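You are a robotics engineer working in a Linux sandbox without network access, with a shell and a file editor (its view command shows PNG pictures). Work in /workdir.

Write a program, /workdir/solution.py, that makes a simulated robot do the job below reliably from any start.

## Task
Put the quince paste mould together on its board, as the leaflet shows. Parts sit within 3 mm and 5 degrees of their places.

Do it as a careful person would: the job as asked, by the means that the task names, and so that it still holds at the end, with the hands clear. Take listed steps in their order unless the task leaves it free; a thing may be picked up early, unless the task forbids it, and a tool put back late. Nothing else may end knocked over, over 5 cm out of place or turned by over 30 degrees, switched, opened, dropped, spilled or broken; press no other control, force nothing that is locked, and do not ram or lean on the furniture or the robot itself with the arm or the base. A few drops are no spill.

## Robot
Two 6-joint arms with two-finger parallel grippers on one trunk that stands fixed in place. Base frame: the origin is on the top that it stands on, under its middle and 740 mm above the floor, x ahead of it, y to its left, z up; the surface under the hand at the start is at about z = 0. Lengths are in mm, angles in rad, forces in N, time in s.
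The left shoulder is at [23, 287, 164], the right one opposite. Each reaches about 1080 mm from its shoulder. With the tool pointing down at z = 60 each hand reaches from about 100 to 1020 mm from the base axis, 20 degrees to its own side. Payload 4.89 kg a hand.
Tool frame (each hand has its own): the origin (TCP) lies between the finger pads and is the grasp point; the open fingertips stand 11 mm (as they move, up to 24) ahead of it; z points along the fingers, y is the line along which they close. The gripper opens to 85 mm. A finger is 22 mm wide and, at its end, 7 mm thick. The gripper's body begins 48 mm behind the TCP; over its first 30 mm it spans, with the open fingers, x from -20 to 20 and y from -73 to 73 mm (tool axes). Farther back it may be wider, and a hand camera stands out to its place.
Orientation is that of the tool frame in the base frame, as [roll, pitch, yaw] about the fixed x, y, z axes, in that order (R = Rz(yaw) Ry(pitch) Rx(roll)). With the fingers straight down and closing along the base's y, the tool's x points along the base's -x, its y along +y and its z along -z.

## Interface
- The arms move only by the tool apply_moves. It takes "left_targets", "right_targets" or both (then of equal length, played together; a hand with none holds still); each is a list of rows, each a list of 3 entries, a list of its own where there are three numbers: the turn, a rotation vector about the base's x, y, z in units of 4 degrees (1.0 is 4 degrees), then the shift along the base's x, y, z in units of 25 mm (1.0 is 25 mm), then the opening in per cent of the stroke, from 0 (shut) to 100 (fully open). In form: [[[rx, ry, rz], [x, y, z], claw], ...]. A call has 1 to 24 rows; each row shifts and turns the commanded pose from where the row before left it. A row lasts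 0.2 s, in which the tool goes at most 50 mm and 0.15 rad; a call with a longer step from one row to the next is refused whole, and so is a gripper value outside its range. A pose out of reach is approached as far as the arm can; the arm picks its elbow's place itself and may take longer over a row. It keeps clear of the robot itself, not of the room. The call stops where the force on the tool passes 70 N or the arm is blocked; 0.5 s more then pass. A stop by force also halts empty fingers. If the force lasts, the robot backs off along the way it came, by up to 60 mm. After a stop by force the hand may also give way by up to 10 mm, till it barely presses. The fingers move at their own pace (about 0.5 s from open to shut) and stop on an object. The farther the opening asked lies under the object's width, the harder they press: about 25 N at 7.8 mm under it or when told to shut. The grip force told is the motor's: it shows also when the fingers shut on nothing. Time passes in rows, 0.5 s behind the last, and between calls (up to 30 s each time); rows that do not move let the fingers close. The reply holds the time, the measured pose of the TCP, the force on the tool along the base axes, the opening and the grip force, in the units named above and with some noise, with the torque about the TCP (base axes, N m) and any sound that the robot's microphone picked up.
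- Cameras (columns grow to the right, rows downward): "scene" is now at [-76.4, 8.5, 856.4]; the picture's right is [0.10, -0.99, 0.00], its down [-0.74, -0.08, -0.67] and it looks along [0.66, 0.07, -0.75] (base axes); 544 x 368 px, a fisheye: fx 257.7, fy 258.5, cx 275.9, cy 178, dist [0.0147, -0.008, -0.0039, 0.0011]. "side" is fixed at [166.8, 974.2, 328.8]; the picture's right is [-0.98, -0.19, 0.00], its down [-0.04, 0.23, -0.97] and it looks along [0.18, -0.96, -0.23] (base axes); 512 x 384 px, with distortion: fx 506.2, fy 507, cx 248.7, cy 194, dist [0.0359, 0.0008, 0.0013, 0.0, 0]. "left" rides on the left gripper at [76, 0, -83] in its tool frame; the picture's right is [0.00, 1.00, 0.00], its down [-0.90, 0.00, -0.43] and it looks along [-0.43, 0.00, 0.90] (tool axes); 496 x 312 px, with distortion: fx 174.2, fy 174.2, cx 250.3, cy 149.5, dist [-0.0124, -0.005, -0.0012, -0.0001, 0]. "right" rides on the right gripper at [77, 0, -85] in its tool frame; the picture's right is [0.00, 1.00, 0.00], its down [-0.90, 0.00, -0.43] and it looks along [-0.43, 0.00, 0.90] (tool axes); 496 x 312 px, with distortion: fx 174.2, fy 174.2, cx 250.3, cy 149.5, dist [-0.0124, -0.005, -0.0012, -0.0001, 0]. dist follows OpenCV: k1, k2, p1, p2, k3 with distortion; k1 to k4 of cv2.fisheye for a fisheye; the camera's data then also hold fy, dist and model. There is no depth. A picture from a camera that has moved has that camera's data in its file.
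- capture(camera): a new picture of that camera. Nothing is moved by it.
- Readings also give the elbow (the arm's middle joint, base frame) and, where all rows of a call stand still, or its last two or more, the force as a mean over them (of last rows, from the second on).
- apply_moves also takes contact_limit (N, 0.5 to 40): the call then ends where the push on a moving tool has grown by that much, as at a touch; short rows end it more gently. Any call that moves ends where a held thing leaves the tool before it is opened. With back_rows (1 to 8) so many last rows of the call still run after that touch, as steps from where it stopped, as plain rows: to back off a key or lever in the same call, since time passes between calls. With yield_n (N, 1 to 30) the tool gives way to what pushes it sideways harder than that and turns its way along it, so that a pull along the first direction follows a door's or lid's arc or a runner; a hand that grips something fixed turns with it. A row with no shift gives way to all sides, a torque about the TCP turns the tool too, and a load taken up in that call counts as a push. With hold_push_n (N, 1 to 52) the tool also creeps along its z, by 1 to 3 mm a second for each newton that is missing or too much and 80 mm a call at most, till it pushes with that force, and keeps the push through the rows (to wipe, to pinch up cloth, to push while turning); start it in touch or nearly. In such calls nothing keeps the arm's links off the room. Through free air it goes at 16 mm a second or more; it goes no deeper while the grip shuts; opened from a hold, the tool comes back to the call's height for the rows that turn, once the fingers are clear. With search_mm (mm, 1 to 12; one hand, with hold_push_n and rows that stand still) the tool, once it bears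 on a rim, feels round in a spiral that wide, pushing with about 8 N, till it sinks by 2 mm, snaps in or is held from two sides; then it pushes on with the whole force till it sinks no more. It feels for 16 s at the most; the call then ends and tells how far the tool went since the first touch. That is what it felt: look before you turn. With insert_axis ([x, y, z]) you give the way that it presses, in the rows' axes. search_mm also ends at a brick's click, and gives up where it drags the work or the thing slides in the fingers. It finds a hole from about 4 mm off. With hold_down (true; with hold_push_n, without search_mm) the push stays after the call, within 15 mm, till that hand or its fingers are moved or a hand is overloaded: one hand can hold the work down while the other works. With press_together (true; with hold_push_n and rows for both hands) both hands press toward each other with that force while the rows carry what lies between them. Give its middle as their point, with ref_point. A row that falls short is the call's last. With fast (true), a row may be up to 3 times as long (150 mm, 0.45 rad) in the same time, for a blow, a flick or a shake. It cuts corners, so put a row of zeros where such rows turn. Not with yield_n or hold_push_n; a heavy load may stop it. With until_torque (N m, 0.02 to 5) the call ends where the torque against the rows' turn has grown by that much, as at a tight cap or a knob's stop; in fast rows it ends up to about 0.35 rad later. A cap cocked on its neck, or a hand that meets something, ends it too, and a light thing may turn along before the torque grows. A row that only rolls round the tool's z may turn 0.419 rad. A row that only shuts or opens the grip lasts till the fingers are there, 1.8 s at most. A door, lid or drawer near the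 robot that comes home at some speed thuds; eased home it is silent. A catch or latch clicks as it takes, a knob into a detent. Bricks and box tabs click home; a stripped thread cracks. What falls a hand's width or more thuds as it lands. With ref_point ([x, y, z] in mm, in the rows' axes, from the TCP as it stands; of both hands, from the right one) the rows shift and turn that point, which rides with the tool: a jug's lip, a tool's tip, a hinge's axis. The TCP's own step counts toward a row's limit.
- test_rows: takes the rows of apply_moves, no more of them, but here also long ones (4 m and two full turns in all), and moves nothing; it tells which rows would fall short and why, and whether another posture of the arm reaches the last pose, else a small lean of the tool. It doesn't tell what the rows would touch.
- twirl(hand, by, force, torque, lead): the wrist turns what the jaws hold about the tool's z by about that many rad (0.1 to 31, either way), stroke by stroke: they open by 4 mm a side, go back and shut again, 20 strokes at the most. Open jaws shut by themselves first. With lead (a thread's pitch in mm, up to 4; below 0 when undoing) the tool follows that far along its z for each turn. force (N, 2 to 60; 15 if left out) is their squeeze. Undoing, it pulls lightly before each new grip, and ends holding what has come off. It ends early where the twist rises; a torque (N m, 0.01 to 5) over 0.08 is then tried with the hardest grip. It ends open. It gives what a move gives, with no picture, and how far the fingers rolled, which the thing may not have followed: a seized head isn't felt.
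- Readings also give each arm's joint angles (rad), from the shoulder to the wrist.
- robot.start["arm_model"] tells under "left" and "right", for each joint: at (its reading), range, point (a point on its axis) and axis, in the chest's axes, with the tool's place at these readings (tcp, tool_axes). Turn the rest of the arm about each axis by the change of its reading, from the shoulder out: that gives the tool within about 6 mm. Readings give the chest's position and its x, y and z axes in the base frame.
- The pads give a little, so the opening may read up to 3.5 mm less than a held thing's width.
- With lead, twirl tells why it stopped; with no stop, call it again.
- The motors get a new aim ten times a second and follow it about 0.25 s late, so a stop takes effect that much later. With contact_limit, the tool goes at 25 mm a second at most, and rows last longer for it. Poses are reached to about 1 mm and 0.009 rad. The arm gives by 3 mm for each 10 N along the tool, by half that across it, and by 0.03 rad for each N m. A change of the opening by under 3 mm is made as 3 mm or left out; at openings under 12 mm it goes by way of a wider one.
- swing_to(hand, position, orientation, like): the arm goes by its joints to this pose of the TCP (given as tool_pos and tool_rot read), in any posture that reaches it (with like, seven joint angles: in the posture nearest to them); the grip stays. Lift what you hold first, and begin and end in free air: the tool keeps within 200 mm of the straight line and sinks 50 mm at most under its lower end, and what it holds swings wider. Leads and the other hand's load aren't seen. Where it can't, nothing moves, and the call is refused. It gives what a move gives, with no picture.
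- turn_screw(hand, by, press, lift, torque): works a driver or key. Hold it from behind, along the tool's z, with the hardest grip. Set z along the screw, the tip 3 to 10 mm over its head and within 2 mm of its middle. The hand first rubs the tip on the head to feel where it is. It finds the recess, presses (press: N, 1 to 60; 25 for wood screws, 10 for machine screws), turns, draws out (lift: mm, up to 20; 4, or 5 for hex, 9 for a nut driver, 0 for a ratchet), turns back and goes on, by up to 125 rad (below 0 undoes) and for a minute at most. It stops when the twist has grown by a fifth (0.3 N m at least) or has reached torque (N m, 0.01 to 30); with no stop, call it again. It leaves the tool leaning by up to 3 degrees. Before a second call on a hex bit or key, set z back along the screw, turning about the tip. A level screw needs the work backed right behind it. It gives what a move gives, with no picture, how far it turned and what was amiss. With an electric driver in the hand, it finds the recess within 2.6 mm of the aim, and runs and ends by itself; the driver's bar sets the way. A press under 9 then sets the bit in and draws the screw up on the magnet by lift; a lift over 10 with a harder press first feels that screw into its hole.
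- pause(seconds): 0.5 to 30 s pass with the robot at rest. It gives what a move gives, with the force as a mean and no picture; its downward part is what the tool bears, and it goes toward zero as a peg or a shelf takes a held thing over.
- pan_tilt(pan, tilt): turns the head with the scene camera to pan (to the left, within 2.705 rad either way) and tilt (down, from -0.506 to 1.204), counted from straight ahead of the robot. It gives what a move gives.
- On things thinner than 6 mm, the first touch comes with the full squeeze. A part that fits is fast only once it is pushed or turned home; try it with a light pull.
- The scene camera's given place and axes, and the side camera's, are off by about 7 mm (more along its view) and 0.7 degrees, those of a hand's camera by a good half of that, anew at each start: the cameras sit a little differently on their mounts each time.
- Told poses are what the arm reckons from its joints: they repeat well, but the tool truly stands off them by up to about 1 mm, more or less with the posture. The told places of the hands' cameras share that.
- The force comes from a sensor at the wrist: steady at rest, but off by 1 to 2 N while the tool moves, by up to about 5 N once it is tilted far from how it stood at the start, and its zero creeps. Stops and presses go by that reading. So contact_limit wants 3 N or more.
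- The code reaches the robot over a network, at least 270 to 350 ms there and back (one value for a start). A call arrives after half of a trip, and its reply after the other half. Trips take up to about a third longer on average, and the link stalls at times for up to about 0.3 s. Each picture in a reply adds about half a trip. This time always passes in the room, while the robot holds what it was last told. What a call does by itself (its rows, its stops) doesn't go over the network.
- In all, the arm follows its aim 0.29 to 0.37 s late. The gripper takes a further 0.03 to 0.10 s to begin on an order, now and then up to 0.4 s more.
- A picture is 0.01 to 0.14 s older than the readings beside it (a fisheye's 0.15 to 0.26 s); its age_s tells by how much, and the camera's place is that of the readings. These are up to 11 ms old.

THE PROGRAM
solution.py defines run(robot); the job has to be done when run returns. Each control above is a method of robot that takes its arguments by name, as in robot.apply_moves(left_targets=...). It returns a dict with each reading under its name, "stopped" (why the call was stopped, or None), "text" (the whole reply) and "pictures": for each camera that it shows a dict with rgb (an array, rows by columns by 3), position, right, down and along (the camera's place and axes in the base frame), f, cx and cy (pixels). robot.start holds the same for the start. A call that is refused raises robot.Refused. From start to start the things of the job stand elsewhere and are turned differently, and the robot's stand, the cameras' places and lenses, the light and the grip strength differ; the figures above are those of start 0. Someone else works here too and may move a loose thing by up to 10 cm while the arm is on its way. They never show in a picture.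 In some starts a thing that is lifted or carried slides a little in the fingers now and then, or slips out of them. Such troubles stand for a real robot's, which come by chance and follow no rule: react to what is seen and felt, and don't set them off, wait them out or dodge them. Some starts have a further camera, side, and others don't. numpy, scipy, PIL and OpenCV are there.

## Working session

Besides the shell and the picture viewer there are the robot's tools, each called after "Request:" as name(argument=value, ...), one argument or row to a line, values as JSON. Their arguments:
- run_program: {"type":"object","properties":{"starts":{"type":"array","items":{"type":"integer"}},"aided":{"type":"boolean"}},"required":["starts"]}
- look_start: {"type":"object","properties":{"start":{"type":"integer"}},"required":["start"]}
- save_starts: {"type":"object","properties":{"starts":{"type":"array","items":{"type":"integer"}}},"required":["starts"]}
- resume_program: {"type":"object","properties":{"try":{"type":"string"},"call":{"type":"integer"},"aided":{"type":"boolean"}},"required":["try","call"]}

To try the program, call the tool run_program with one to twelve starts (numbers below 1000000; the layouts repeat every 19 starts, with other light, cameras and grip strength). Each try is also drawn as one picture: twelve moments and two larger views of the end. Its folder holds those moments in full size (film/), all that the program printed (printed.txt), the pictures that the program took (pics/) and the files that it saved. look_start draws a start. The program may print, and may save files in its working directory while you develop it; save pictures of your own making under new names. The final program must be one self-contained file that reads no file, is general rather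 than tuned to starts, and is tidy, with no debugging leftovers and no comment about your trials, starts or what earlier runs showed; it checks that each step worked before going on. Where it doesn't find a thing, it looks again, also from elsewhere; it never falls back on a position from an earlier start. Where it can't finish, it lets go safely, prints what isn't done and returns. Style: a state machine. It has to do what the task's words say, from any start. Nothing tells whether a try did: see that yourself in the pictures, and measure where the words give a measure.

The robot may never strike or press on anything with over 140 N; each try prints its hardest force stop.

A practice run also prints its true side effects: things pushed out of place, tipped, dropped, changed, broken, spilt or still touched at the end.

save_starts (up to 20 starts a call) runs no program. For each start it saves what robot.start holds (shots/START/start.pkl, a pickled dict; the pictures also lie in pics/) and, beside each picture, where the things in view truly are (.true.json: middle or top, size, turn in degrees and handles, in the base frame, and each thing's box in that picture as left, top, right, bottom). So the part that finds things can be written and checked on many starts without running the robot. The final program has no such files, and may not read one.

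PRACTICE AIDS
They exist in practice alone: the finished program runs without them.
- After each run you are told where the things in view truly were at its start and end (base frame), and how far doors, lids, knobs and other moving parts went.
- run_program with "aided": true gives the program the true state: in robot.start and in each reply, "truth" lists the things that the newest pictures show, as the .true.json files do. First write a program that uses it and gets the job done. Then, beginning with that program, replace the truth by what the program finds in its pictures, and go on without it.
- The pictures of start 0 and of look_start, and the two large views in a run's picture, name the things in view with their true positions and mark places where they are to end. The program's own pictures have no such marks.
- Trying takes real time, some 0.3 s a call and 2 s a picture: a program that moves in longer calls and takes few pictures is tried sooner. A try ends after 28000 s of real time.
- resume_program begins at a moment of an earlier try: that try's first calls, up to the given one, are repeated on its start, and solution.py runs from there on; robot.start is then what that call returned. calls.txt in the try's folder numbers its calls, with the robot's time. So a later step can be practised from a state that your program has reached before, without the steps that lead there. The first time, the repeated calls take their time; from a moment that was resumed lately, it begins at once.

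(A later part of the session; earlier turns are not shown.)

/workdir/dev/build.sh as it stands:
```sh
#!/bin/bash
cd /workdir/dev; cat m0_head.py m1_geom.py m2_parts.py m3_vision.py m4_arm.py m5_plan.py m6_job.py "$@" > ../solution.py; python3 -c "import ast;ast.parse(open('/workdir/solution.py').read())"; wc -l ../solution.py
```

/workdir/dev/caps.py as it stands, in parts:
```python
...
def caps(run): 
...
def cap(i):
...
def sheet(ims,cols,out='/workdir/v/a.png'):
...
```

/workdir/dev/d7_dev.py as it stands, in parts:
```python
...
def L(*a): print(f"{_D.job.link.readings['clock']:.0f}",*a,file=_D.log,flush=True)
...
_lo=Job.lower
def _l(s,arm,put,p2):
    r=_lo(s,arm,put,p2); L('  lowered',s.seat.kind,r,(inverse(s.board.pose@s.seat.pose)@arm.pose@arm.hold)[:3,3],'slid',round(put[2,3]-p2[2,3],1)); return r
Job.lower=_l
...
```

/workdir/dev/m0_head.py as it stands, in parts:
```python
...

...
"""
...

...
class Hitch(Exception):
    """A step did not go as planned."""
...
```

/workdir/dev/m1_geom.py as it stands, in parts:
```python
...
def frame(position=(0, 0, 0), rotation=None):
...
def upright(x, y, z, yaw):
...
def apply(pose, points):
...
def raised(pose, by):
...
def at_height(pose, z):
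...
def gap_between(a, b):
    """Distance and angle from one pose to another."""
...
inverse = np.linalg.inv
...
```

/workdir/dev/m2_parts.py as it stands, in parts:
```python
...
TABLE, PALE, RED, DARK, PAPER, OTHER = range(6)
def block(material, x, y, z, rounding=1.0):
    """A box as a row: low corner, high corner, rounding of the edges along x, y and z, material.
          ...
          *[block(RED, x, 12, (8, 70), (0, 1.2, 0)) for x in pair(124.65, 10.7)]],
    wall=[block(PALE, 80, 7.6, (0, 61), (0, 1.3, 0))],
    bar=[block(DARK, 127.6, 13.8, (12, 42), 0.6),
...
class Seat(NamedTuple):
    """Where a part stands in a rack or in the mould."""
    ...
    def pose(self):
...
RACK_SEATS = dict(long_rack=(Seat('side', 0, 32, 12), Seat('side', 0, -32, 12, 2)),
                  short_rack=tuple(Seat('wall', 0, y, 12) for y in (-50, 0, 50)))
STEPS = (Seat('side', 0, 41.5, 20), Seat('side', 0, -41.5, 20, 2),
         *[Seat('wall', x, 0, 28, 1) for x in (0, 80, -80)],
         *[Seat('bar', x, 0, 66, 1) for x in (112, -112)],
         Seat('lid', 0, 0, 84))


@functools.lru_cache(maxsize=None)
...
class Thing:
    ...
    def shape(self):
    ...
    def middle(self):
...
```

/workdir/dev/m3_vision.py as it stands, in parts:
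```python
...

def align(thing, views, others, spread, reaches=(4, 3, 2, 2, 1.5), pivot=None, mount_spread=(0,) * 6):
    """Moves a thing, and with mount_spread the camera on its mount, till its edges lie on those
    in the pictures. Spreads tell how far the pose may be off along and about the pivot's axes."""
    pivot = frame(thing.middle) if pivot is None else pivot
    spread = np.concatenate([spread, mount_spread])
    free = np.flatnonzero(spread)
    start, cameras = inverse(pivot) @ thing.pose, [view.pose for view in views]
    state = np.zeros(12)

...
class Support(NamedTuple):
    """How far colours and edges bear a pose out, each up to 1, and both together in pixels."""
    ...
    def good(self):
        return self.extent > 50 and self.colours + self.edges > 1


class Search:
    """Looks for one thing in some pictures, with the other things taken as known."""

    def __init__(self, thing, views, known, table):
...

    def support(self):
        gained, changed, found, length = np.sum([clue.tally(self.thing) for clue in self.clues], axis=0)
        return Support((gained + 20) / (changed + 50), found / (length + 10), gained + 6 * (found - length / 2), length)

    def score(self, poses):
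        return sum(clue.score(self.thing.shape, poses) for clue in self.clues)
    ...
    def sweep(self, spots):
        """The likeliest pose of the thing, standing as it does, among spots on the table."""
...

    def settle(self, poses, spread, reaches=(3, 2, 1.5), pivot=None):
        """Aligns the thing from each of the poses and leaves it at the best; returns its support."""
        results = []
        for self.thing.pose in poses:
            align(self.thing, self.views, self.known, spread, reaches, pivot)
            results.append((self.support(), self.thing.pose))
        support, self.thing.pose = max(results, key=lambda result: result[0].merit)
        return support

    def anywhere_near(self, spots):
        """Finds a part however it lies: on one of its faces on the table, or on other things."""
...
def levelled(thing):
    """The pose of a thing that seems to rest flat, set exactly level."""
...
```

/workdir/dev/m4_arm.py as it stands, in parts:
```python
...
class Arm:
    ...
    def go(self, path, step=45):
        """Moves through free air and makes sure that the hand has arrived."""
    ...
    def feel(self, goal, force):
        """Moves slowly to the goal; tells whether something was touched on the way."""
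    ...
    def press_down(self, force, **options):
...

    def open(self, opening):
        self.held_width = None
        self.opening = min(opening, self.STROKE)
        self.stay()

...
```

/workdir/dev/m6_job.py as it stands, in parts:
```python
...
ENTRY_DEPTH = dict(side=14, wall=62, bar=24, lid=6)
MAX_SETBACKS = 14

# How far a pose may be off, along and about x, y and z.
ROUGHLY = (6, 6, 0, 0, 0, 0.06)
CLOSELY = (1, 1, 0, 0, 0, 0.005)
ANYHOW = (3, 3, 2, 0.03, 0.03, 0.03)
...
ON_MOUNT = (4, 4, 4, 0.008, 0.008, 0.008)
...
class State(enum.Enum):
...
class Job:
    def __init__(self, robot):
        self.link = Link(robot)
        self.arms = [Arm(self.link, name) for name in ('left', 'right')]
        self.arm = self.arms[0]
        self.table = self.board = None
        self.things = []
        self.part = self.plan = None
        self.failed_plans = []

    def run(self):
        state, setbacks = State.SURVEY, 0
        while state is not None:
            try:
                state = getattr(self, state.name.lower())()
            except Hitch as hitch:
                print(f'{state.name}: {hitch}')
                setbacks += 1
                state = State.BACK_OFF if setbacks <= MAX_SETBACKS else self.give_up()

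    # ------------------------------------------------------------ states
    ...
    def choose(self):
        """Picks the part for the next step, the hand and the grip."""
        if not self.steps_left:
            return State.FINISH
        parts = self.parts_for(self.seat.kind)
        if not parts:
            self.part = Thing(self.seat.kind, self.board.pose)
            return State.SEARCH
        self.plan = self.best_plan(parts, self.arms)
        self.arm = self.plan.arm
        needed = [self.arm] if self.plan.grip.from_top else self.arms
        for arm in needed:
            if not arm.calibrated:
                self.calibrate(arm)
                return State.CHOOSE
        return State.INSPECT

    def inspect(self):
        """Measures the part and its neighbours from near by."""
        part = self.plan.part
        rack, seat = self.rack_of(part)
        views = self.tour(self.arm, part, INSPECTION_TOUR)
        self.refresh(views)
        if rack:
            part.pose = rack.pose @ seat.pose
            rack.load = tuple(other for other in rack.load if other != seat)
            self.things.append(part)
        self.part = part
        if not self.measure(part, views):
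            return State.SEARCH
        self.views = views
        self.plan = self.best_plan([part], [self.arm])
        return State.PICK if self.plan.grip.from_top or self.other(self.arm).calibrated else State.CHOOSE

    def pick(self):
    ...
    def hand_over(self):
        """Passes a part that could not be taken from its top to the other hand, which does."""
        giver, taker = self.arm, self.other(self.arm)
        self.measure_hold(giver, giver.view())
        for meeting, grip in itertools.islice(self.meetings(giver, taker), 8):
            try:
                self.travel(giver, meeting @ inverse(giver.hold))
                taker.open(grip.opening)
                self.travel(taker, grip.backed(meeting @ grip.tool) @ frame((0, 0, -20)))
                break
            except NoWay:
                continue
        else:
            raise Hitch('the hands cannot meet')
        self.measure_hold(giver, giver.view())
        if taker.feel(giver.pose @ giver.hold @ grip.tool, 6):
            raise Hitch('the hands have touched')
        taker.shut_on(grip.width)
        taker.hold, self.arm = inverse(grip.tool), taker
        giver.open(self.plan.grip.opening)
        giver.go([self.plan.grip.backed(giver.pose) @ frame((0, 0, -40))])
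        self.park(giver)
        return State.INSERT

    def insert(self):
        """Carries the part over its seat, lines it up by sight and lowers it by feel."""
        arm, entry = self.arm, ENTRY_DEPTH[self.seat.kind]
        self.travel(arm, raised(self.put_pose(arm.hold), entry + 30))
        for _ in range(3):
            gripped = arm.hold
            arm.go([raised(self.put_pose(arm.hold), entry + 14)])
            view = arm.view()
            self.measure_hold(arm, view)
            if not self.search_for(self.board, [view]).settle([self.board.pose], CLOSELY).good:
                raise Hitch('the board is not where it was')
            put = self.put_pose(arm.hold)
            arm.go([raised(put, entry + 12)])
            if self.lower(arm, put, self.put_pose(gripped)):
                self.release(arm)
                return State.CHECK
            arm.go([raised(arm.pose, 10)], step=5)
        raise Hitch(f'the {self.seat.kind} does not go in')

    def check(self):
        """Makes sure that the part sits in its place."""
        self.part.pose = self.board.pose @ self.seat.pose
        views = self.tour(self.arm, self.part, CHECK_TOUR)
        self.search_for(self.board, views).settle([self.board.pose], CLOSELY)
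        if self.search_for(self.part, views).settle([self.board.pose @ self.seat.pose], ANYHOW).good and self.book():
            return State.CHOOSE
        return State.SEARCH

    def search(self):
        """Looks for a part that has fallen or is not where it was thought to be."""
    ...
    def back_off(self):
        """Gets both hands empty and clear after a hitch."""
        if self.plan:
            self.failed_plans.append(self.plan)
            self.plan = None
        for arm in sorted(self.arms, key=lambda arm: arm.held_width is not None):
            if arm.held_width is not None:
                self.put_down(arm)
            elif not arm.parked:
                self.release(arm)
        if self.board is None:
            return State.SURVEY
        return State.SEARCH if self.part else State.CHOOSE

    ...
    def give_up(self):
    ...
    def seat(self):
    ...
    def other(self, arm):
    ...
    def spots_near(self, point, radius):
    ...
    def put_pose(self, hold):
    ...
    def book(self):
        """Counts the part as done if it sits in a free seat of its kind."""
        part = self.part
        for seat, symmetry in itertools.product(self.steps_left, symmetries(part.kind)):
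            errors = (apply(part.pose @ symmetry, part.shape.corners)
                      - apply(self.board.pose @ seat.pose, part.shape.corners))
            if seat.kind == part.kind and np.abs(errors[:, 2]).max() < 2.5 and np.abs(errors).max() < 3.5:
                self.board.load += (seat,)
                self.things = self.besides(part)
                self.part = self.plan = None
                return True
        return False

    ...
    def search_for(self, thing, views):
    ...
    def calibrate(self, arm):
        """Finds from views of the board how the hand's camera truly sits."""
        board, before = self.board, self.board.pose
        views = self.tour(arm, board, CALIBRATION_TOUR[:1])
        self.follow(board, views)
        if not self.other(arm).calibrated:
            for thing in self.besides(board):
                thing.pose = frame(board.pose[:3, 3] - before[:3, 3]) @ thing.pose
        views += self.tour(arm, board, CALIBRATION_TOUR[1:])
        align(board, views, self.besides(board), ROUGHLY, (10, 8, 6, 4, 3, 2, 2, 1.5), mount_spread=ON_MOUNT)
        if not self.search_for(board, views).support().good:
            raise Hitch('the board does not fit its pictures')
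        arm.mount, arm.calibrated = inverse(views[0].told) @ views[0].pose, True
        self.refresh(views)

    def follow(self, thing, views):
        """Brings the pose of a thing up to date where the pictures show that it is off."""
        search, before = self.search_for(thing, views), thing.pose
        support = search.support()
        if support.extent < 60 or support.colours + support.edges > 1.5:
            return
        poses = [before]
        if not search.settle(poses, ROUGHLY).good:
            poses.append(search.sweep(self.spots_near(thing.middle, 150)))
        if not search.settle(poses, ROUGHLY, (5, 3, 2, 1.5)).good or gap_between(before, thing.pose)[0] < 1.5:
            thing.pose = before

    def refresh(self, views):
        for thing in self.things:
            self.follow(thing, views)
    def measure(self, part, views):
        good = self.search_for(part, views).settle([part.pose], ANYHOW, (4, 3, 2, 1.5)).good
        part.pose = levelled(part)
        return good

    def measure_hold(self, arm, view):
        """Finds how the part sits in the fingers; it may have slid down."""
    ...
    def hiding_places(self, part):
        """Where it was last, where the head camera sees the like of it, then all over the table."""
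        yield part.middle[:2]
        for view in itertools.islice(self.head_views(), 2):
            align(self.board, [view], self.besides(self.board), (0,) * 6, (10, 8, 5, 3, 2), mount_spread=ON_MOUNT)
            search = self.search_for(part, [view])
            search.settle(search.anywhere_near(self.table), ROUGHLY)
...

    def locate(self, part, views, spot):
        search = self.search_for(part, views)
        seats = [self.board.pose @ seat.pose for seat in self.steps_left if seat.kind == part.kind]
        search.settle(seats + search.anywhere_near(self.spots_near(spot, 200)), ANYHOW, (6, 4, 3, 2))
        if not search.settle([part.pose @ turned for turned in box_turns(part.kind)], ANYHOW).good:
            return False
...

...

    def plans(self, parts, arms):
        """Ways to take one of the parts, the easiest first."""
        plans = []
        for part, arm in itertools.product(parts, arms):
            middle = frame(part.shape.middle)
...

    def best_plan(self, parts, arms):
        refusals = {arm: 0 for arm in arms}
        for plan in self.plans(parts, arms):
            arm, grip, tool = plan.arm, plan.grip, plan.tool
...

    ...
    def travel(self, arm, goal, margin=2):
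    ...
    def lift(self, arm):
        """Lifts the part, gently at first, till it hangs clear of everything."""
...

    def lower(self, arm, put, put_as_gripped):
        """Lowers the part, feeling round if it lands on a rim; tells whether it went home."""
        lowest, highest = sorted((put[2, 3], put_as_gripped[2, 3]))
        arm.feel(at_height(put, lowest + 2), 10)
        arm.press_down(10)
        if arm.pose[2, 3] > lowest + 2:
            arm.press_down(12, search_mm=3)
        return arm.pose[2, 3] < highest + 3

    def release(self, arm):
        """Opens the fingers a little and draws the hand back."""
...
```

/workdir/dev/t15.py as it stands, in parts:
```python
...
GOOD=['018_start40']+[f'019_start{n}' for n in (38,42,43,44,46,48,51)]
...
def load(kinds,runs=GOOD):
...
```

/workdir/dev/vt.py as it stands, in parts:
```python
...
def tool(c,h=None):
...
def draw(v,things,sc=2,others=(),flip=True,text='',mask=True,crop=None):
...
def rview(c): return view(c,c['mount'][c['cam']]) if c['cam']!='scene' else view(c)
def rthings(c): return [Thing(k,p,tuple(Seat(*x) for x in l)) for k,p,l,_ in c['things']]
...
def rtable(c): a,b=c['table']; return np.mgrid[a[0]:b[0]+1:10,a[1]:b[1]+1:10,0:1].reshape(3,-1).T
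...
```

```bash
cd /workdir; awk '$1>=185' runs/019_start42/log.txt | grep -vE "leaflet|rack n" | cut -c1-250 | head -50; python3 -c "
import json;L=json.load(open('dev/layouts.json'))
for k,v in L.items(): print(k,[(t[0].split()[-1] if 'rack' not in t[0] else t[0][:5],*t[1:]) for t in v if t[0] not in ('mould side','cross wall')])" | sed "s/'//g; s/\.0//g"
```

```text
187   cap 17 left
190   cap 18 left
190   board n=1 v=2 c=0.92 e=0.92 m=28587 x=1315 at [309.8 -48.4  45. ] d [-1.7  0.5  0.   0.   0.   0.5] 
190   side n=1 v=2 c=0.86 e=0.87 m=8129 x=411 at [268.9 -48.5  55. ] d [ 0.5 -0.7 -0.  -0.2 -0.1  0.1] err [-1.1 -0.5 -0. ] tilt 0
190 CHOOSE
190   plan left 2.5 top True w 7.6 [  0.    0.   54.4   0.  180.    0. ] tilt 0 lean 0
190 INSPECT
198   cap 19 left
203   cap 20 left
203   wall n=1 v=2 c=0.19 e=0.65 m=249 x=158 at [ 295.4 -266.7   41.2] d [-0.3  1.4 -1.3 -0.5  0.2  0. ] err [ 1.4  6.3 -1.8] tilt 0
203 SEARCH
209   cap 21 left
211   cap 22 left
216   cap 23 left
219   cap 24 left
223   cap 25 left
223   wall n=12 v=5 c=0.76 e=0.86 m=1572 x=319 at [ 279.3 -375.4   40.3] d [ -33.1 -329.   -18.1   -3.3    6.6  171.7] err [ 0.3 -3.4 -2.7] tilt 0
223   wall n=4 v=5 c=0.74 e=0.90 m=1617 x=313 at [ 279.1 -374.8   41.5] d [  1.   -0.6   1.2  -2.2   0.3 179.4] err [ 0.1 -2.8 -1.5] tilt 0
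223   cpu 9.3
223 CHOOSE
223   test_rows left hand would fall short: row 15, 16, 17, 18, 19, 20, 21, 22, 23, 24 (row 15: joint 3 at its end (1 is at the shoulder); short by 9.0 mm and 0.122 rad; no clear posture reaches the last pose from he
223   test_rows left hand would fall short: row 15, 16, 17, 18, 19, 20, 21, 22, 23, 24 (row 15: joint 3 at its end (1 is at the shoulder); short by 9.0 mm and 0.122 rad; no clear posture reaches the last pose from he
223   test_rows left hand would fall short: row 5, 6, 7 (row 5: the arm is stretched; short by 35.0 mm and 0.122 rad; no clear posture reaches the last pose from here)
223   test_rows left hand would fall short: row 5, 6, 7 (row 5: the arm is stretched; short by 35.0 mm and 0.122 rad; no clear posture reaches the last pose from here)
223   test_rows left hand would fall short: row 15, 16, 17, 18, 19, 20, 21, 22, 23, 24 (row 15: joint 3 at its end (1 is at the shoulder); short by 9.0 mm and 0.105 rad; no clear posture reaches the last pose from he
223   test_rows left hand would fall short: row 15, 16, 17, 18, 19, 20, 21, 22, 23, 24 (row 15: joint 3 at its end (1 is at the shoulder); short by 9.0 mm and 0.105 rad; no clear posture reaches the last pose from he
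223   test_rows left hand would fall short: row 15, 16, 17, 18, 19, 20, 21, 22, 23, 24 (row 15: joint 3 at its end (1 is at the shoulder); short by 10.0 mm and 0.122 rad; no clear posture reaches the last pose from h
223   test_rows left hand would fall short: row 15, 16, 17, 18, 19, 20, 21, 22, 23, 24 (row 15: joint 3 at its end (1 is at the shoulder); short by 10.0 mm and 0.122 rad; no clear posture reaches the last pose from h
223   test_rows left hand would fall short: row 5, 6, 7 (row 5: the arm is stretched; short by 34.0 mm and 0.122 rad; no clear posture reaches the last pose from here)
223   test_rows left hand would fall short: row 5, 6, 7 (row 5: the arm is stretched; short by 34.0 mm and 0.122 rad; no clear posture reaches the last pose from here)
223   test_rows left hand would fall short: row 5, 6, 7, 8 (row 5: the arm would meet the robot's body; short by 13.0 mm and 0.035 rad; no clear posture reaches the last pose from here)
223 HITCH Hitch('no hand can take the wall') ['choose:1014', '_b:1499', 'best_plan:1355']
223   cpu 10.4
223 BACK_OFF
250 SEARCH
253   cap 26 left
260   cap 27 left
260   test_rows left hand would fall short: row 10, 11, 12 (row 10: the arm would meet the robot's body; short by 9.0 mm and 0.105 rad; no clear posture reaches the last pose from here; it does with the tool turned b
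260   test_rows left hand would fall short: row 10, 11, 12 (row 10: the arm would meet the robot's body; short by 9.0 mm and 0.105 rad; no clear posture reaches the last pose from here; it does with the tool turned b
260   test_rows left hand would fall short: row 10, 11, 12, 13, 14 (row 10: joint 3 at its end (1 is at the shoulder); short by 4.0 mm and 0.035 rad; no clear posture reaches the last pose from here; it does with the
260   test_rows left hand would fall short: row 10, 11, 12, 13, 14 (row 10: joint 3 at its end (1 is at the shoulder); short by 7.0 mm and 0.07 rad; no clear posture reaches the last pose from here; it does with the 
260   test_rows left hand would fall short: row 6, 7, 8, 9, 10, 11, 12, 13, 14, 15, 16, 17 (row 6: joint 3 at its end (1 is at the shoulder); short by 7.0 mm and 0.07 rad; no clear posture reaches the last pose from 
260   test_rows left hand would fall short: row 10, 11, 12 (row 10: the arm would meet the robot's body; short by 10.0 mm and 0.122 rad; no clear posture reaches the last pose from here; it does with the tool turned 
260   test_rows left hand would fall short: row 10, 11, 12 (row 10: the arm would meet the robot's body; short by 10.0 mm and 0.14 rad; no clear posture reaches the last pose from here; it does with the tool turned b
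260   test_rows left hand would fall short: row 10, 11, 12, 13, 14 (row 10: joint 3 at its end (1 is at the shoulder); short by 5.0 mm and 0.035 rad; no clear posture reaches the last pose from here; it does with the
260   test_rows left hand would fall short: row 10, 11, 12, 13, 14 (row 10: joint 3 at its end (1 is at the shoulder); short by 7.0 mm and 0.07 rad; no clear posture reaches the last pose from here; it does with the 
260   test_rows left hand would fall short: row 6, 7, 8, 9, 10, 11, 12, 13, 14, 15, 16, 17 (row 6: joint 3 at its end (1 is at the shoulder); short by 7.0 mm and 0.07 rad; no clear posture reaches the last pose from 
270   cap 28 left
270   test_rows left hand would fall short: row 12 (row 12: joint 3 at its end (1 is at the shoulder); short by 15.0 mm and 0.14 rad; no clear posture reaches the last pose from here; it does with the tool turned by 
270   test_rows left hand would fall short: row 12 (row 12: joint 3 at its end (1 is at the shoulder); short by 16.0 mm and 0.14 rad; no clear posture reaches the last pose from here; it does with the tool turned by 
0 [(bar, 504, -261, -177), (bar, 515, -78, 130), (leaflet, 682, 25, -91), (board, 360, 50, -90), (lid, 550, 405, 80), (short, 294, -277, -26)]
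1 [(bar, 353, -433, -32), (bar, 412, -67, 97), (leaflet, 607, -152, -91), (board, 310, -50, -90), (lid, 584, 285, -82)]
2 [(bar, 295, -295, -110), (bar, 417, -49, 88), (leaflet, 601, -90, -84), (long , 344, 325, -88), (board, 310, 0, -90), (lid, 596, 270, 26)]
3 [(bar, 454, 13, -74), (bar, 457, -362, 133), (leaflet, 610, -52, -87), (long , 383, 351, -75), (board, 310, 0, -90), (lid, 587, 316, 81), (short, 204, -257, -11)]
4 [(bar, 104, -261, -55), (bar, 379, -308, 109), (leaflet, 580, -46, -100), (long , 245, 254, -93), (board, 310, -50, -90), (lid, 469, 312, -100), (short, 287, -323, -9)]
5 [(bar, 362, -562, -31), (bar, 469, -270, 91), (leaflet, 641, -232, -89), (long , 267, 244, -80), (board, 360, -100, -90), (lid, 578, 295, -75)]
6 [(bar, -34, -182, 124), (bar, 404, -315, -115), (leaflet, 511, 40, -87), (board, 210, 0, -90), (lid, 464, 362, 165)]
7 [(bar, 148, 23, 134), (bar, 438, -280, -107), (leaflet, 616, -102, -85), (board, 310, 0, -90), (lid, 619, 221, -149), (short, 194, -298, 36)]
8 [(bar, 304, -333, -89), (bar, 395, -327, -43), (leaflet, 592, -32, -89), (long , 373, 280, -85), (board, 360, -50, -90), (lid, 571, 376, 21)]
9 [(bar, 525, -378, 133), (bar, 527, -197, -125), (leaflet, 684, -50, -90), (board, 360, 0, -90), (lid, 609, 349, 37), (short, 351, -293, 1)]
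10 [(bar, 371, 22, 92), (bar, 402, -253, -88), (long , 309, 398, -103), (lid, 455, 466, 92)]
11 [(bar, 84, -117, -58), (bar, 412, -317, -82), (leaflet, 542, -3, -95), (board, 260, 50, -90), (lid, 469, 331, 139), (short, 258, -265, 26)]
12 [(bar, 221, -130, 118), (bar, 418, -407, -38), (leaflet, 559, -98, -93), (long , 307, 263, -86), (board, 360, -50, -90), (lid, 636, 284, 130), (short, 258, -302, 31)]
13 [(bar, 169, -299, 133), (bar, 308, -507, 53), (long , 249, 216, -94), (lid, 421, 215, -167)]
14 [(bar, 433, -97, 62), (bar, 445, -294, 132), (leaflet, 634, -50, -90), (board, 310, 0, -90), (lid, 535, 305, -108), (short, 262, -245, 34)]
15 [(bar, 471, -243, -74), (bar, 568, -295, 34), (leaflet, 650, -7, -97), (board, 360, 50, -90), (lid, 522, 378, 38)]
16 [(bar, 372, -249, -137), (bar, 430, -107, 73), (leaflet, 618, -37, -89), (board, 310, 0, -90), (lid, 501, 356, 151)]
17 [(bar, 342, -310, -66), (bar, 389, -132, 178), (leaflet, 658, -23, -84), (long , 349, 395, -109), (board, 360, 50, -90), (lid, 547, 402, 3)]
18 [(bar, 154, -140, 88), (bar, 410, -441, 53), (leaflet, 553, -106, -96), (board, 310, -50, -90), (lid, 422, 324, 174), (short, 220, -375, 16)]
```

```bash
cd /workdir; awk '$1<=203' runs/019_start42/log.txt | grep -E "short_rack|INSPECT" | cut -c1-250; cd dev; cat > t18.py <<'E'
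from vt import *
cs=[cap(i) for i in sys.argv[1:]]; things=rthings(cs[-1])
sheet([draw(rview(c),things,2) for c in cs],2)
E
python3 t18.py 019_start42:19 019_start42:20
```

```text
18   short_rack n=1 v=1 c=0.73 e=0.89 m=1401 x=268 at [ 284.1 -319.    36.5] d [ 2.5 -1.1  0.   0.   0.  -3.9] 
56   short_rack n=1 v=6 c=0.81 e=0.59 m=19101 x=1379 at [ 288.  -314.5   36.5] d [-1.7  1.7  0.   0.   0.  -1.5] 
56   short_rack n=1 v=6 c=0.81 e=0.59 m=19100 x=1382 at [ 288.  -314.5   36.5] d [-1.7  1.7  0.   0.   0.  -1.5] 
56 INSPECT
118 INSPECT
190 INSPECT
203   short_rack n=1 v=2 c=0.79 e=0.51 m=10482 x=988 at [ 287.9 -315.6   36.5] d [-0.1  1.2  0.   0.   0.  -0.2] 
203   short_rack n=1 v=2 c=0.79 e=0.51 m=10481 x=988 at [ 287.9 -315.6   36.5] d [-0.1  1.2 -0.   0.   0.  -0.2] 
```

View /workdir/v/a.png

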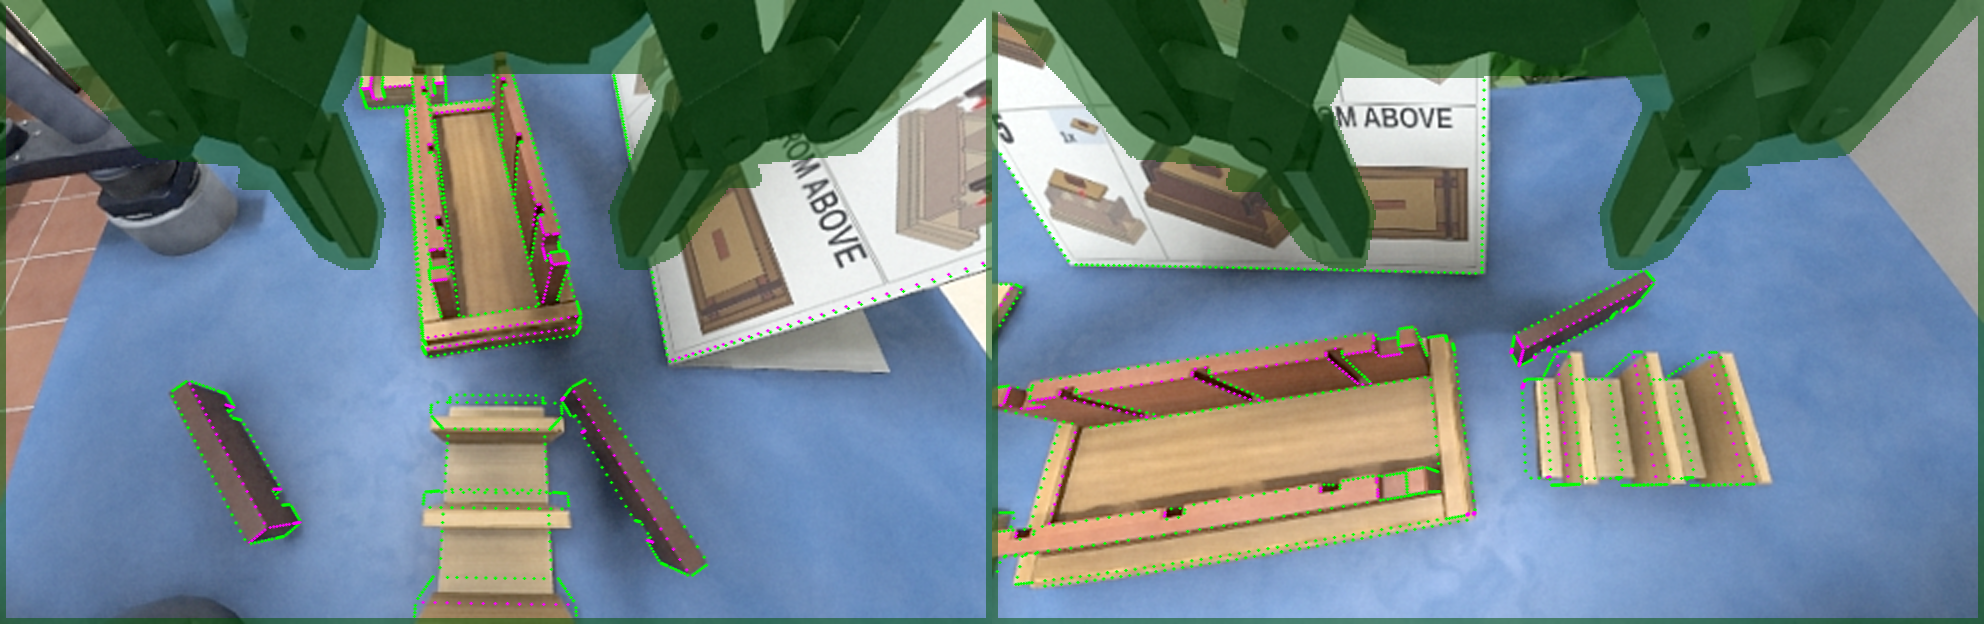

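```bash
cd /workdir/dev; cat > t19.py <<'E'
from t15 import *
rng=np.random.default_rng(0); R=eval(sys.argv[1]); res={}
for run in GOOD:
    cs=list(caps(run))
    for i,c in enumerate(cs):
        if c['tag'].split()[0]!='pick' or i%2: continue
        vs=[rview(x) for x in cs[i-2:i]]; things=rthings(c); table=rtable(c)
        for th in things:
            if th.kind in('side','wall') or np.linalg.norm(th.middle[:2]-tool(c)[:2,3])>220: continue
            s=Search(th,vs,[t for t in things if t is not th],table); p0=th.pose; out=[]
            for k in range(7):
                r=s.settle([frame(rng.normal(size=3)*(7,7,0)*(k>0))@p0@upright(0,0,0,rng.normal()*.04*(k>0))],(10,10,0,0,0,.06),R); out.append((r,th.pose))
            b=max(out,key=lambda o:o[0].merit); th.pose=p0
            if b[0].extent>100: res.setdefault(th.kind,[]).append((np.mean([gap_between(b[1],o[1])[0]<1.5 for o in out[1:]]),b[0].colours,b[0].edges))
for k,v in res.items(): v=np.array(v); print(k,len(v),v.mean(0),v.min(0))
E
python3 t19.py "(5,3,2,1.5)" & python3 t19.py "(14,9,6,3,2,1.5)" > /tmp/o2; wait; echo; cat /tmp/o2
```

```text
long_rack 2 [0.92 0.92 0.89] [0.83 0.9  0.88]
lid 3 [0.94 0.92 0.86] [0.83 0.87 0.68]
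short_rack 4 [0.83 0.9  0.88] [0.67 0.88 0.87]
bar 4 [1.   0.77 0.93] [1.   0.76 0.91]
leaflet 1 [0.5  0.62 0.98] [0.5  0.62 0.98]
board 2 [0.75 0.88 0.85] [0.67 0.87 0.85]

long_rack 2 [1.   0.92 0.89] [1.   0.9  0.88]
lid 3 [1.   0.92 0.86] [1.   0.87 0.68]
short_rack 4 [1.   0.9  0.88] [1.   0.88 0.87]
bar 4 [1.   0.77 0.93] [1.   0.76 0.9 ]
leaflet 1 [0.5  0.62 0.98] [0.5  0.62 0.98]
board 2 [1.   0.88 0.85] [1.   0.87 0.85]
```

```bash
cd /workdir/dev; python3 - <<'E'
def sub(f,*pairs):
    s=open(f).read()
    for a,b in pairs:
        assert s.count(a)==1,(f,a,s.count(a))
        s=s.replace(a,b)
    open(f,'w').write(s)
sub('m2_parts.py',("wall=[block(PALE, 80, 7.6, (0, 61), (0, 1.3, 0))]","wall=[block(PALE, 80, 8, (0, 61), (2.2, 2.2, 1))]"),
("""         Seat('lid', 0, 0, 84))
""","""         Seat('lid', 0, 0, 84))
PARTS = {seat.kind for seat in STEPS}
"""))
sub('m3_vision.py',
("""def align(thing, views, others, spread, reaches=(4, 3, 2, 2, 1.5), pivot=None, mount_spread=(0,) * 6):""",
"""# How many pixels away an edge is looked for, round by round.
NEAR = (4, 3, 2, 1.5)
FAR = (14, 9, 6, 3, 2, 1.5)


def align(thing, views, others, spread, reaches, pivot=None, mount_spread=(0,) * 6):"""),
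("""        return self.extent > 50 and self.colours + self.edges > 1
""","""        return self.extent > 50 and self.colours + self.edges > 1

    @property
    def sure(self):
        return self.extent > 50 and self.colours + self.edges > 1.55
"""),
("""    def support(self):
""","""    def support(self):
        middle = self.thing.middle[None]
        if self.thing.kind in PARTS and any(other.distance(middle)[0] < 1 for other in self.known):
            return Support(0, 0, -np.inf, np.inf)
"""),
("def settle(self, poses, spread, reaches=(3, 2, 1.5), pivot=None):","def settle(self, poses, spread, reaches=NEAR, pivot=None):"))
sub('m4_arm.py',
("""    def open(self, opening):
        self.held_width = None
""","""    def open(self, opening):
        self.held_width = self.hold = None
"""))
sub('m6_job.py',
("MAX_SETBACKS = 14\n","MAX_SETBACKS = 14\nMAX_STATES = 160\n"),
("""        self.failed_plans = []
""","""        self.failed_plans = []
        self.views = []
"""),
("""        while state is not None:
            try:""","""        for _ in range(MAX_STATES):
            try:"""),
("""                setbacks += 1
                state = State.BACK_OFF if setbacks <= MAX_SETBACKS else self.give_up()
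""","""                state, setbacks = State.BACK_OFF, setbacks + 1
            if state is None:
                return
            if setbacks > MAX_SETBACKS:
                break
        self.give_up()
"""),
("""        self.views = views
        self.plan = self.best_plan([part], [self.arm])
        return State.PICK if self.plan.grip.from_top or self.other(self.arm).calibrated else State.CHOOSE
""","""        self.views, self.plan = views, self.best_plan([part])
        ready = self.plan.arm is self.arm and (self.plan.grip.from_top or self.other(self.arm).calibrated)
        return State.PICK if ready else State.CHOOSE
"""),
("self.plan = self.best_plan(parts, self.arms)","self.plan = self.best_plan(parts)"),
("def plans(self, parts, arms):","def plans(self, parts):"),
("itertools.product(parts, arms)","itertools.product(parts, self.arms)"),
("""    def best_plan(self, parts, arms):
        refusals = {arm: 0 for arm in arms}
        for plan in self.plans(parts, arms):""","""    def best_plan(self, parts):
        refusals = {arm: 0 for arm in self.arms}
        for plan in self.plans(parts):"""),
("""        arm, entry = self.arm, ENTRY_DEPTH[self.seat.kind]
        self.travel(arm, raised(self.put_pose(arm.hold), entry + 30))
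        for _ in range(3):
            gripped = arm.hold
            arm.go([raised(self.put_pose(arm.hold), entry + 14)])
            view = arm.view()
            self.measure_hold(arm, view)
            if not self.search_for(self.board, [view]).settle([self.board.pose], CLOSELY).good:
                raise Hitch('the board is not where it was')
            put = self.put_pose(arm.hold)
            arm.go([raised(put, entry + 12)])
            if self.lower(arm, put, self.put_pose(gripped)):
                self.release(arm)
                return State.CHECK
            arm.go([raised(arm.pose, 10)], step=5)
""","""        arm = self.arm
        for _ in range(4):
            self.travel(arm, raised(self.put_pose(arm.hold), self.board.shape.size[2] + 22 - self.seat.z))
            view = arm.view()
            self.measure_hold(arm, view)
            self.measure_board([view])
            put = self.put_pose(arm.hold)
            if np.linalg.norm(put[:2, 3] - arm.pose[:2, 3]) > 8:
                continue
            if self.lower(arm, put):
                self.release(arm)
                return State.CHECK
            self.lift(arm)
"""),
("""        self.search_for(self.board, views).settle([self.board.pose], CLOSELY)
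        if self""","""        self.measure_board(views)
        if self"""),
("""        for arm in sorted(self.arms, key=lambda arm: arm.held_width is not None):
            if arm.held_width is not None:
""","""        for arm in sorted(self.arms, key=lambda arm: arm.held_width is not None):
            if arm.hold is not None:
                self.part.pose = arm.pose @ arm.hold
            if arm.held_width is not None:
"""),
("np.abs(errors[:, 2]).max() < 2.5 and np.abs(errors).max() < 3.5","errors[:, 2].max() < 2.5 and np.abs(errors).max() < 3.5"),
("""(10, 8, 6, 4, 3, 2, 2, 1.5), mount_spread=ON_MOUNT)
        if not self.search_for(board, views).support().good:""","""(20, *FAR, 1.5), mount_spread=ON_MOUNT)
        if self.search_for(board, views).support().edges < 0.7:"""),
("""        search, before = self.search_for(thing, views), thing.pose
        support = search.support()
        if support.extent < 60 or support.colours + support.edges > 1.5:
            return
        poses = [before]
        if not search.settle(poses, ROUGHLY).good:
            poses.append(search.sweep(self.spots_near(thing.middle, 150)))
        if not search.settle(poses, ROUGHLY, (5, 3, 2, 1.5)).good or gap_between(before, thing.pose)[0] < 1.5:
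            thing.pose = before
""","""        search, before = self.search_for(thing, views), thing.pose
        spots, old = self.spots_near(thing.middle, 150), search.support()
        if old.extent < 60 or old.sure:
            return
        new = search.settle([before], ROUGHLY, FAR)
        if not new.good:
            new = search.settle([search.sweep(spots)], ROUGHLY, FAR)
        distance = min(np.linalg.norm(view.eye - thing.middle) for view in views)
        shift = np.abs(apply(thing.pose, thing.shape.corners) - apply(before, thing.shape.corners)).max()
        if not new.good or new.merit < old.merit or shift < (distance - 180) / 20:
            thing.pose = before
"""),
("""settle([part.pose], ANYHOW, (4, 3, 2, 1.5)).good
        part.pose = levelled(part)
        return good
""","""settle([part.pose], ANYHOW).good
        part.pose = levelled(part)
        return good

    def measure_board(self, views):
        self.follow(self.board, views)
        if not self.search_for(self.board, views).settle([self.board.pose], CLOSELY).good:
            raise Hitch('the board is not where it was')
"""),
("(0,) * 6, (10, 8, 5, 3, 2), mount_spread=ON_MOUNT)","(0,) * 6, FAR, mount_spread=ON_MOUNT)"),
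("""        seats = [self.board.pose @ seat.pose for seat in self.steps_left if seat.kind == part.kind]
        search.settle(seats + search.anywhere_near(self.spots_near(spot, 200)), ANYHOW, (6, 4, 3, 2))
""","""        seats = [holder.pose @ seat.pose for holder in self.things for seat in SEATS.get(holder.kind, ())
                 if seat.kind == part.kind and seat not in holder.load]
        search.settle(seats + search.anywhere_near(self.spots_near(spot, 200)), ANYHOW, (6, *NEAR))
"""),
("""    def lower(self, arm, put, put_as_gripped):
        \"\"\"Lowers the part, feeling round if it lands on a rim; tells whether it went home.\"\"\"
        lowest, highest = sorted((put[2, 3], put_as_gripped[2, 3]))
        arm.feel(at_height(put, lowest + 2), 10)
        arm.press_down(10)
        if arm.pose[2, 3] > lowest + 2:
            arm.press_down(12, search_mm=3)
        return arm.pose[2, 3] < highest + 3
""","""    def lower(self, arm, put):
        \"\"\"Lowers the part, feeling round if it catches; tells whether it went in.\"\"\"
        entry = ENTRY_DEPTH[self.seat.kind]
        arm.go([at_height(put, arm.pose[2, 3]), raised(put, entry + 12)])
        arm.feel(raised(put, 2), 10)
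        height = np.inf
        while arm.pose[2, 3] < height - 1.5:
            height = arm.pose[2, 3]
            arm.press_down(10)
            if arm.pose[2, 3] < put[2, 3] + 2:
                return True
        arm.press_down(12, search_mm=3)
        return arm.pose[2, 3] < put[2, 3] + min(entry / 2, 6)
"""),
("""        giver.open(self.plan.grip.opening)""","""        giver.open(self.plan.grip.opening)"""),
)
sub('m2_parts.py',("PARTS = {seat","SEATS = dict(RACK_SEATS, board=STEPS)\nPARTS = {seat"))
sub('d7_dev.py',("""def _l(s,arm,put,p2):
    r=_lo(s,arm,put,p2); L('  lowered',s.seat.kind,r,(inverse(s.board.pose@s.seat.pose)@arm.pose@arm.hold)[:3,3],'slid',round(put[2,3]-p2[2,3],1)); return r""",
"""def _l(s,arm,put):
    r=_lo(s,arm,put); L('  lowered',s.seat.kind,r,(inverse(s.board.pose@s.seat.pose)@arm.pose@arm.hold)[:3,3],'slid',round(inverse(arm.hold)[2,3]-s.plan.grip.tool[2,3],1)); return r"""))
E
cat > ed.py <<'E'
def sub(f,*pairs):
    s=open('/workdir/dev/'+f).read()
    for a,b in pairs:
        assert s.count(a)==1,(f,a,s.count(a))
        s=s.replace(a,b)
    open('/workdir/dev/'+f,'w').write(s)
E
./build.sh d7_dev.py
```

```text
1554 ../solution.py
```

Request:
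run_program(
  starts=[41,42,43,44,49,51],
  aided=true,
)

```text
start 41: the program ran to its end; ended at 541 s after 332 calls; force stops 0; side effects: none; picture: runs/020_start41/film.png
truly, at the start (base frame, mm): mould side middle [414.0, 360.0, 47.0], turned -75.0 degrees; mould side middle [352.0, 343.0, 47.0], turned 105.0 degrees; cross wall middle [213.0, -208.0, 43.0], turned -11.0 degrees; cross wall middle [204.0, -257.0, 43.0], turned -11.0 degrees; cross wall middle [195.0, -306.0, 43.0], turned -11.0 degrees; dark tie bar middle [457.0, -362.0, 21.0], turned 133.0 degrees; dark tie bar middle [454.0, 13.0, 21.0], turned -74.0 degrees; mould lid middle [587.0, 316.0, 19.0], turned 81.0 degrees; leaflet middle [610.0, -52.0, 133.0], turned -87.0 degrees; mould board middle [310.0, 0.0, 17.0], turned -90.0 degrees; long rack middle [383.0, 351.0, 13.0], turned -75.0 degrees
truly, at the end (base frame, mm): mould side middle [351.0, -1.0, 55.0], turned -90.0 degrees; mould side middle [268.0, -1.0, 55.0], turned 90.0 degrees; cross wall middle [309.0, -2.0, 59.0], turned 0.0 degrees; cross wall middle [310.0, 78.0, 59.0], turned 0.0 degrees; cross wall middle [309.0, -82.0, 59.0], turned 0.0 degrees; dark tie bar middle [309.0, -113.0, 87.0], turned 180.0 degrees; dark tie bar middle [311.0, 111.0, 87.0], turned 0.0 degrees; mould lid middle [310.0, -2.0, 103.0], turned -90.0 degrees
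The mould is together.

start 42: the program ran to its end; ended at 569 s after 338 calls; force stops 0; side effects: none; picture: runs/020_start42/film.png
truly, at the start (base frame, mm): mould side middle [277.0, 253.0, 47.0], turned -93.0 degrees; mould side middle [213.0, 256.0, 47.0], turned 87.0 degrees; cross wall middle [294.0, -273.0, 43.0], turned -9.0 degrees; cross wall middle [287.0, -323.0, 43.0], turned -9.0 degrees; cross wall middle [279.0, -372.0, 43.0], turned -9.0 degrees; dark tie bar middle [104.0, -261.0, 21.0], turned -55.0 degrees; dark tie bar middle [379.0, -308.0, 21.0], turned 109.0 degrees; mould lid middle [469.0, 312.0, 19.0], turned -100.0 degrees; leaflet middle [580.0, -46.0, 133.0], turned -100.0 degrees; short rack middle [287.0, -323.0, 13.0], turned -9.0 degrees; mould board middle [310.0, -50.0, 17.0], turned -90.0 degrees
truly, at the end (base frame, mm): mould side middle [271.0, -47.0, 55.0], turned 90.0 degrees; mould side middle [354.0, -48.0, 55.0], turned -91.0 degrees; cross wall middle [312.0, -48.0, 59.0], turned -1.0 degrees; cross wall middle [313.0, 33.0, 59.0], turned -1.0 degrees; cross wall middle [312.0, -128.0, 59.0], turned -1.0 degrees; dark tie bar middle [311.0, -159.0, 87.0], turned -1.0 degrees; dark tie bar middle [313.0, 64.0, 87.0], turned 179.0 degrees; mould lid middle [312.0, -49.0, 103.0], turned 90.0 degrees
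The mould is together.

start 43: the program ran to its end; ended at 510 s after 327 calls; force stops 0; side effects: none; picture: runs/020_start43/film.png
truly, at the start (base frame, mm): mould side middle [299.0, 249.0, 47.0], turned -80.0 degrees; mould side middle [236.0, 239.0, 47.0], turned 100.0 degrees; cross wall middle [359.0, -320.0, 43.0], turned -10.0 degrees; cross wall middle [350.0, -369.0, 43.0], turned -10.0 degrees; cross wall middle [342.0, -418.0, 43.0], turned -10.0 degrees; dark tie bar middle [362.0, -562.0, 21.0], turned -31.0 degrees; dark tie bar middle [469.0, -270.0, 21.0], turned 91.0 degrees; mould lid middle [578.0, 295.0, 19.0], turned -75.0 degrees; leaflet middle [641.0, -232.0, 133.0], turned -89.0 degrees; short rack middle [350.0, -369.0, 13.0], turned -10.0 degrees; mould board middle [360.0, -100.0, 17.0], turned -90.0 degrees
truly, at the end (base frame, mm): mould side middle [402.0, -100.0, 55.0], turned -90.0 degrees; mould side middle [318.0, -99.0, 55.0], turned 90.0 degrees; cross wall middle [360.0, -100.0, 59.0], turned 0.0 degrees; cross wall middle [360.0, -19.0, 59.0], turned 0.0 degrees; cross wall middle [360.0, -180.0, 59.0], turned 0.0 degrees; dark tie bar middle [360.0, -211.0, 87.0], turned 0.0 degrees; dark tie bar middle [360.0, 13.0, 87.0], turned 0.0 degrees; mould lid middle [359.0, -99.0, 103.0], turned -90.0 degrees
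The mould is together.

start 44: the program ran to its end; ended at 684 s after 435 calls; force stops 0; side effects: none; picture: runs/020_start44/film.png
truly, at the start (base frame, mm): mould side middle [292.0, 346.0, 47.0], turned -82.0 degrees; mould side middle [229.0, 337.0, 47.0], turned 98.0 degrees; cross wall middle [195.0, -264.0, 43.0], turned 5.0 degrees; cross wall middle [199.0, -314.0, 43.0], turned 5.0 degrees; cross wall middle [204.0, -364.0, 43.0], turned 5.0 degrees; dark tie bar middle [-34.0, -182.0, 21.0], turned 124.0 degrees; dark tie bar middle [404.0, -315.0, 21.0], turned -115.0 degrees; mould lid middle [464.0, 362.0, 19.0], turned 165.0 degrees; leaflet middle [511.0, 40.0, 133.0], turned -87.0 degrees; mould board middle [210.0, 0.0, 17.0], turned -90.0 degrees
truly, at the end (base frame, mm): mould side middle [169.0, 0.0, 55.0], turned 90.0 degrees; mould side middle [252.0, 0.0, 55.0], turned -90.0 degrees; cross wall middle [211.0, 0.0, 59.0], turned 0.0 degrees; cross wall middle [211.0, 80.0, 59.0], turned -180.0 degrees; cross wall middle [210.0, -80.0, 59.0], turned 0.0 degrees; dark tie bar middle [211.0, -112.0, 87.0], turned 0.0 degrees; dark tie bar middle [210.0, 112.0, 87.0], turned -180.0 degrees; mould lid middle [210.0, 1.0, 103.0], turned 90.0 degrees
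INSERT: the left hand has no clear way
INSPECT: the left hand gets no view of the bar
INSPECT: the left hand gets no view of the bar
INSPECT: the left hand gets no view of the bar
INSPECT: the left hand gets no view of the bar
INSERT: the right hand has no clear way
The mould is together.

start 49: the program ran to its end; ended at 587 s after 371 calls; force stops 0; side effects: none; picture: runs/020_start49/film.png
truly, at the start (base frame, mm): mould side middle [300.0, 367.0, 47.0], turned -101.0 degrees; mould side middle [238.0, 379.0, 47.0], turned 79.0 degrees; cross wall middle [236.0, -220.0, 43.0], turned 26.0 degrees; cross wall middle [258.0, -265.0, 43.0], turned 26.0 degrees; cross wall middle [280.0, -310.0, 43.0], turned 26.0 degrees; dark tie bar middle [84.0, -117.0, 21.0], turned -58.0 degrees; dark tie bar middle [412.0, -317.0, 21.0], turned -82.0 degrees; mould lid middle [469.0, 331.0, 19.0], turned 139.0 degrees; leaflet middle [542.0, -3.0, 133.0], turned -95.0 degrees; short rack middle [258.0, -265.0, 13.0], turned 26.0 degrees; mould board middle [260.0, 50.0, 17.0], turned -90.0 degrees
truly, at the end (base frame, mm): mould side middle [302.0, 51.0, 55.0], turned -90.0 degrees; mould side middle [219.0, 51.0, 55.0], turned 90.0 degrees; cross wall middle [261.0, 52.0, 59.0], turned 0.0 degrees; cross wall middle [261.0, -28.0, 59.0], turned 0.0 degrees; cross wall middle [261.0, 132.0, 59.0], turned 0.0 degrees; dark tie bar middle [261.0, -61.0, 87.0], turned 0.0 degrees; dark tie bar middle [260.0, 163.0, 87.0], turned -180.0 degrees; mould lid middle [261.0, 51.0, 103.0], turned 90.0 degrees
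INSERT: the right hand has no clear way
The mould is together.

start 51: the program ran to its end; ended at 511 s after 332 calls; force stops 0; side effects: none; picture: runs/020_start51/film.png
truly, at the start (base frame, mm): mould side middle [280.0, 213.0, 47.0], turned -94.0 degrees; mould side middle [217.0, 218.0, 47.0], turned 86.0 degrees; cross wall middle [285.0, -296.0, 43.0], turned -4.0 degrees; cross wall middle [282.0, -346.0, 43.0], turned -4.0 degrees; cross wall middle [278.0, -396.0, 43.0], turned -4.0 degrees; dark tie bar middle [169.0, -299.0, 21.0], turned 133.0 degrees; dark tie bar middle [308.0, -507.0, 21.0], turned 53.0 degrees; mould lid middle [421.0, 215.0, 19.0], turned -167.0 degrees; mould board middle [310.0, -100.0, 17.0], turned -90.0 degrees; leaflet middle [582.0, -208.0, 133.0], turned -86.0 degrees; long rack middle [249.0, 216.0, 13.0], turned -94.0 degrees
truly, at the end (base frame, mm): mould side middle [352.0, -100.0, 55.0], turned -90.0 degrees; mould side middle [269.0, -100.0, 55.0], turned 90.0 degrees; cross wall middle [310.0, -100.0, 59.0], turned 0.0 degrees; cross wall middle [311.0, -181.0, 59.0], turned 0.0 degrees; cross wall middle [310.0, -20.0, 59.0], turned 0.0 degrees; dark tie bar middle [310.0, 12.0, 87.0], turned 180.0 degrees; dark tie bar middle [311.0, -212.0, 87.0], turned 180.0 degrees; mould lid middle [310.0, -101.0, 103.0], turned 90.0 degrees
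The mould is together.
```

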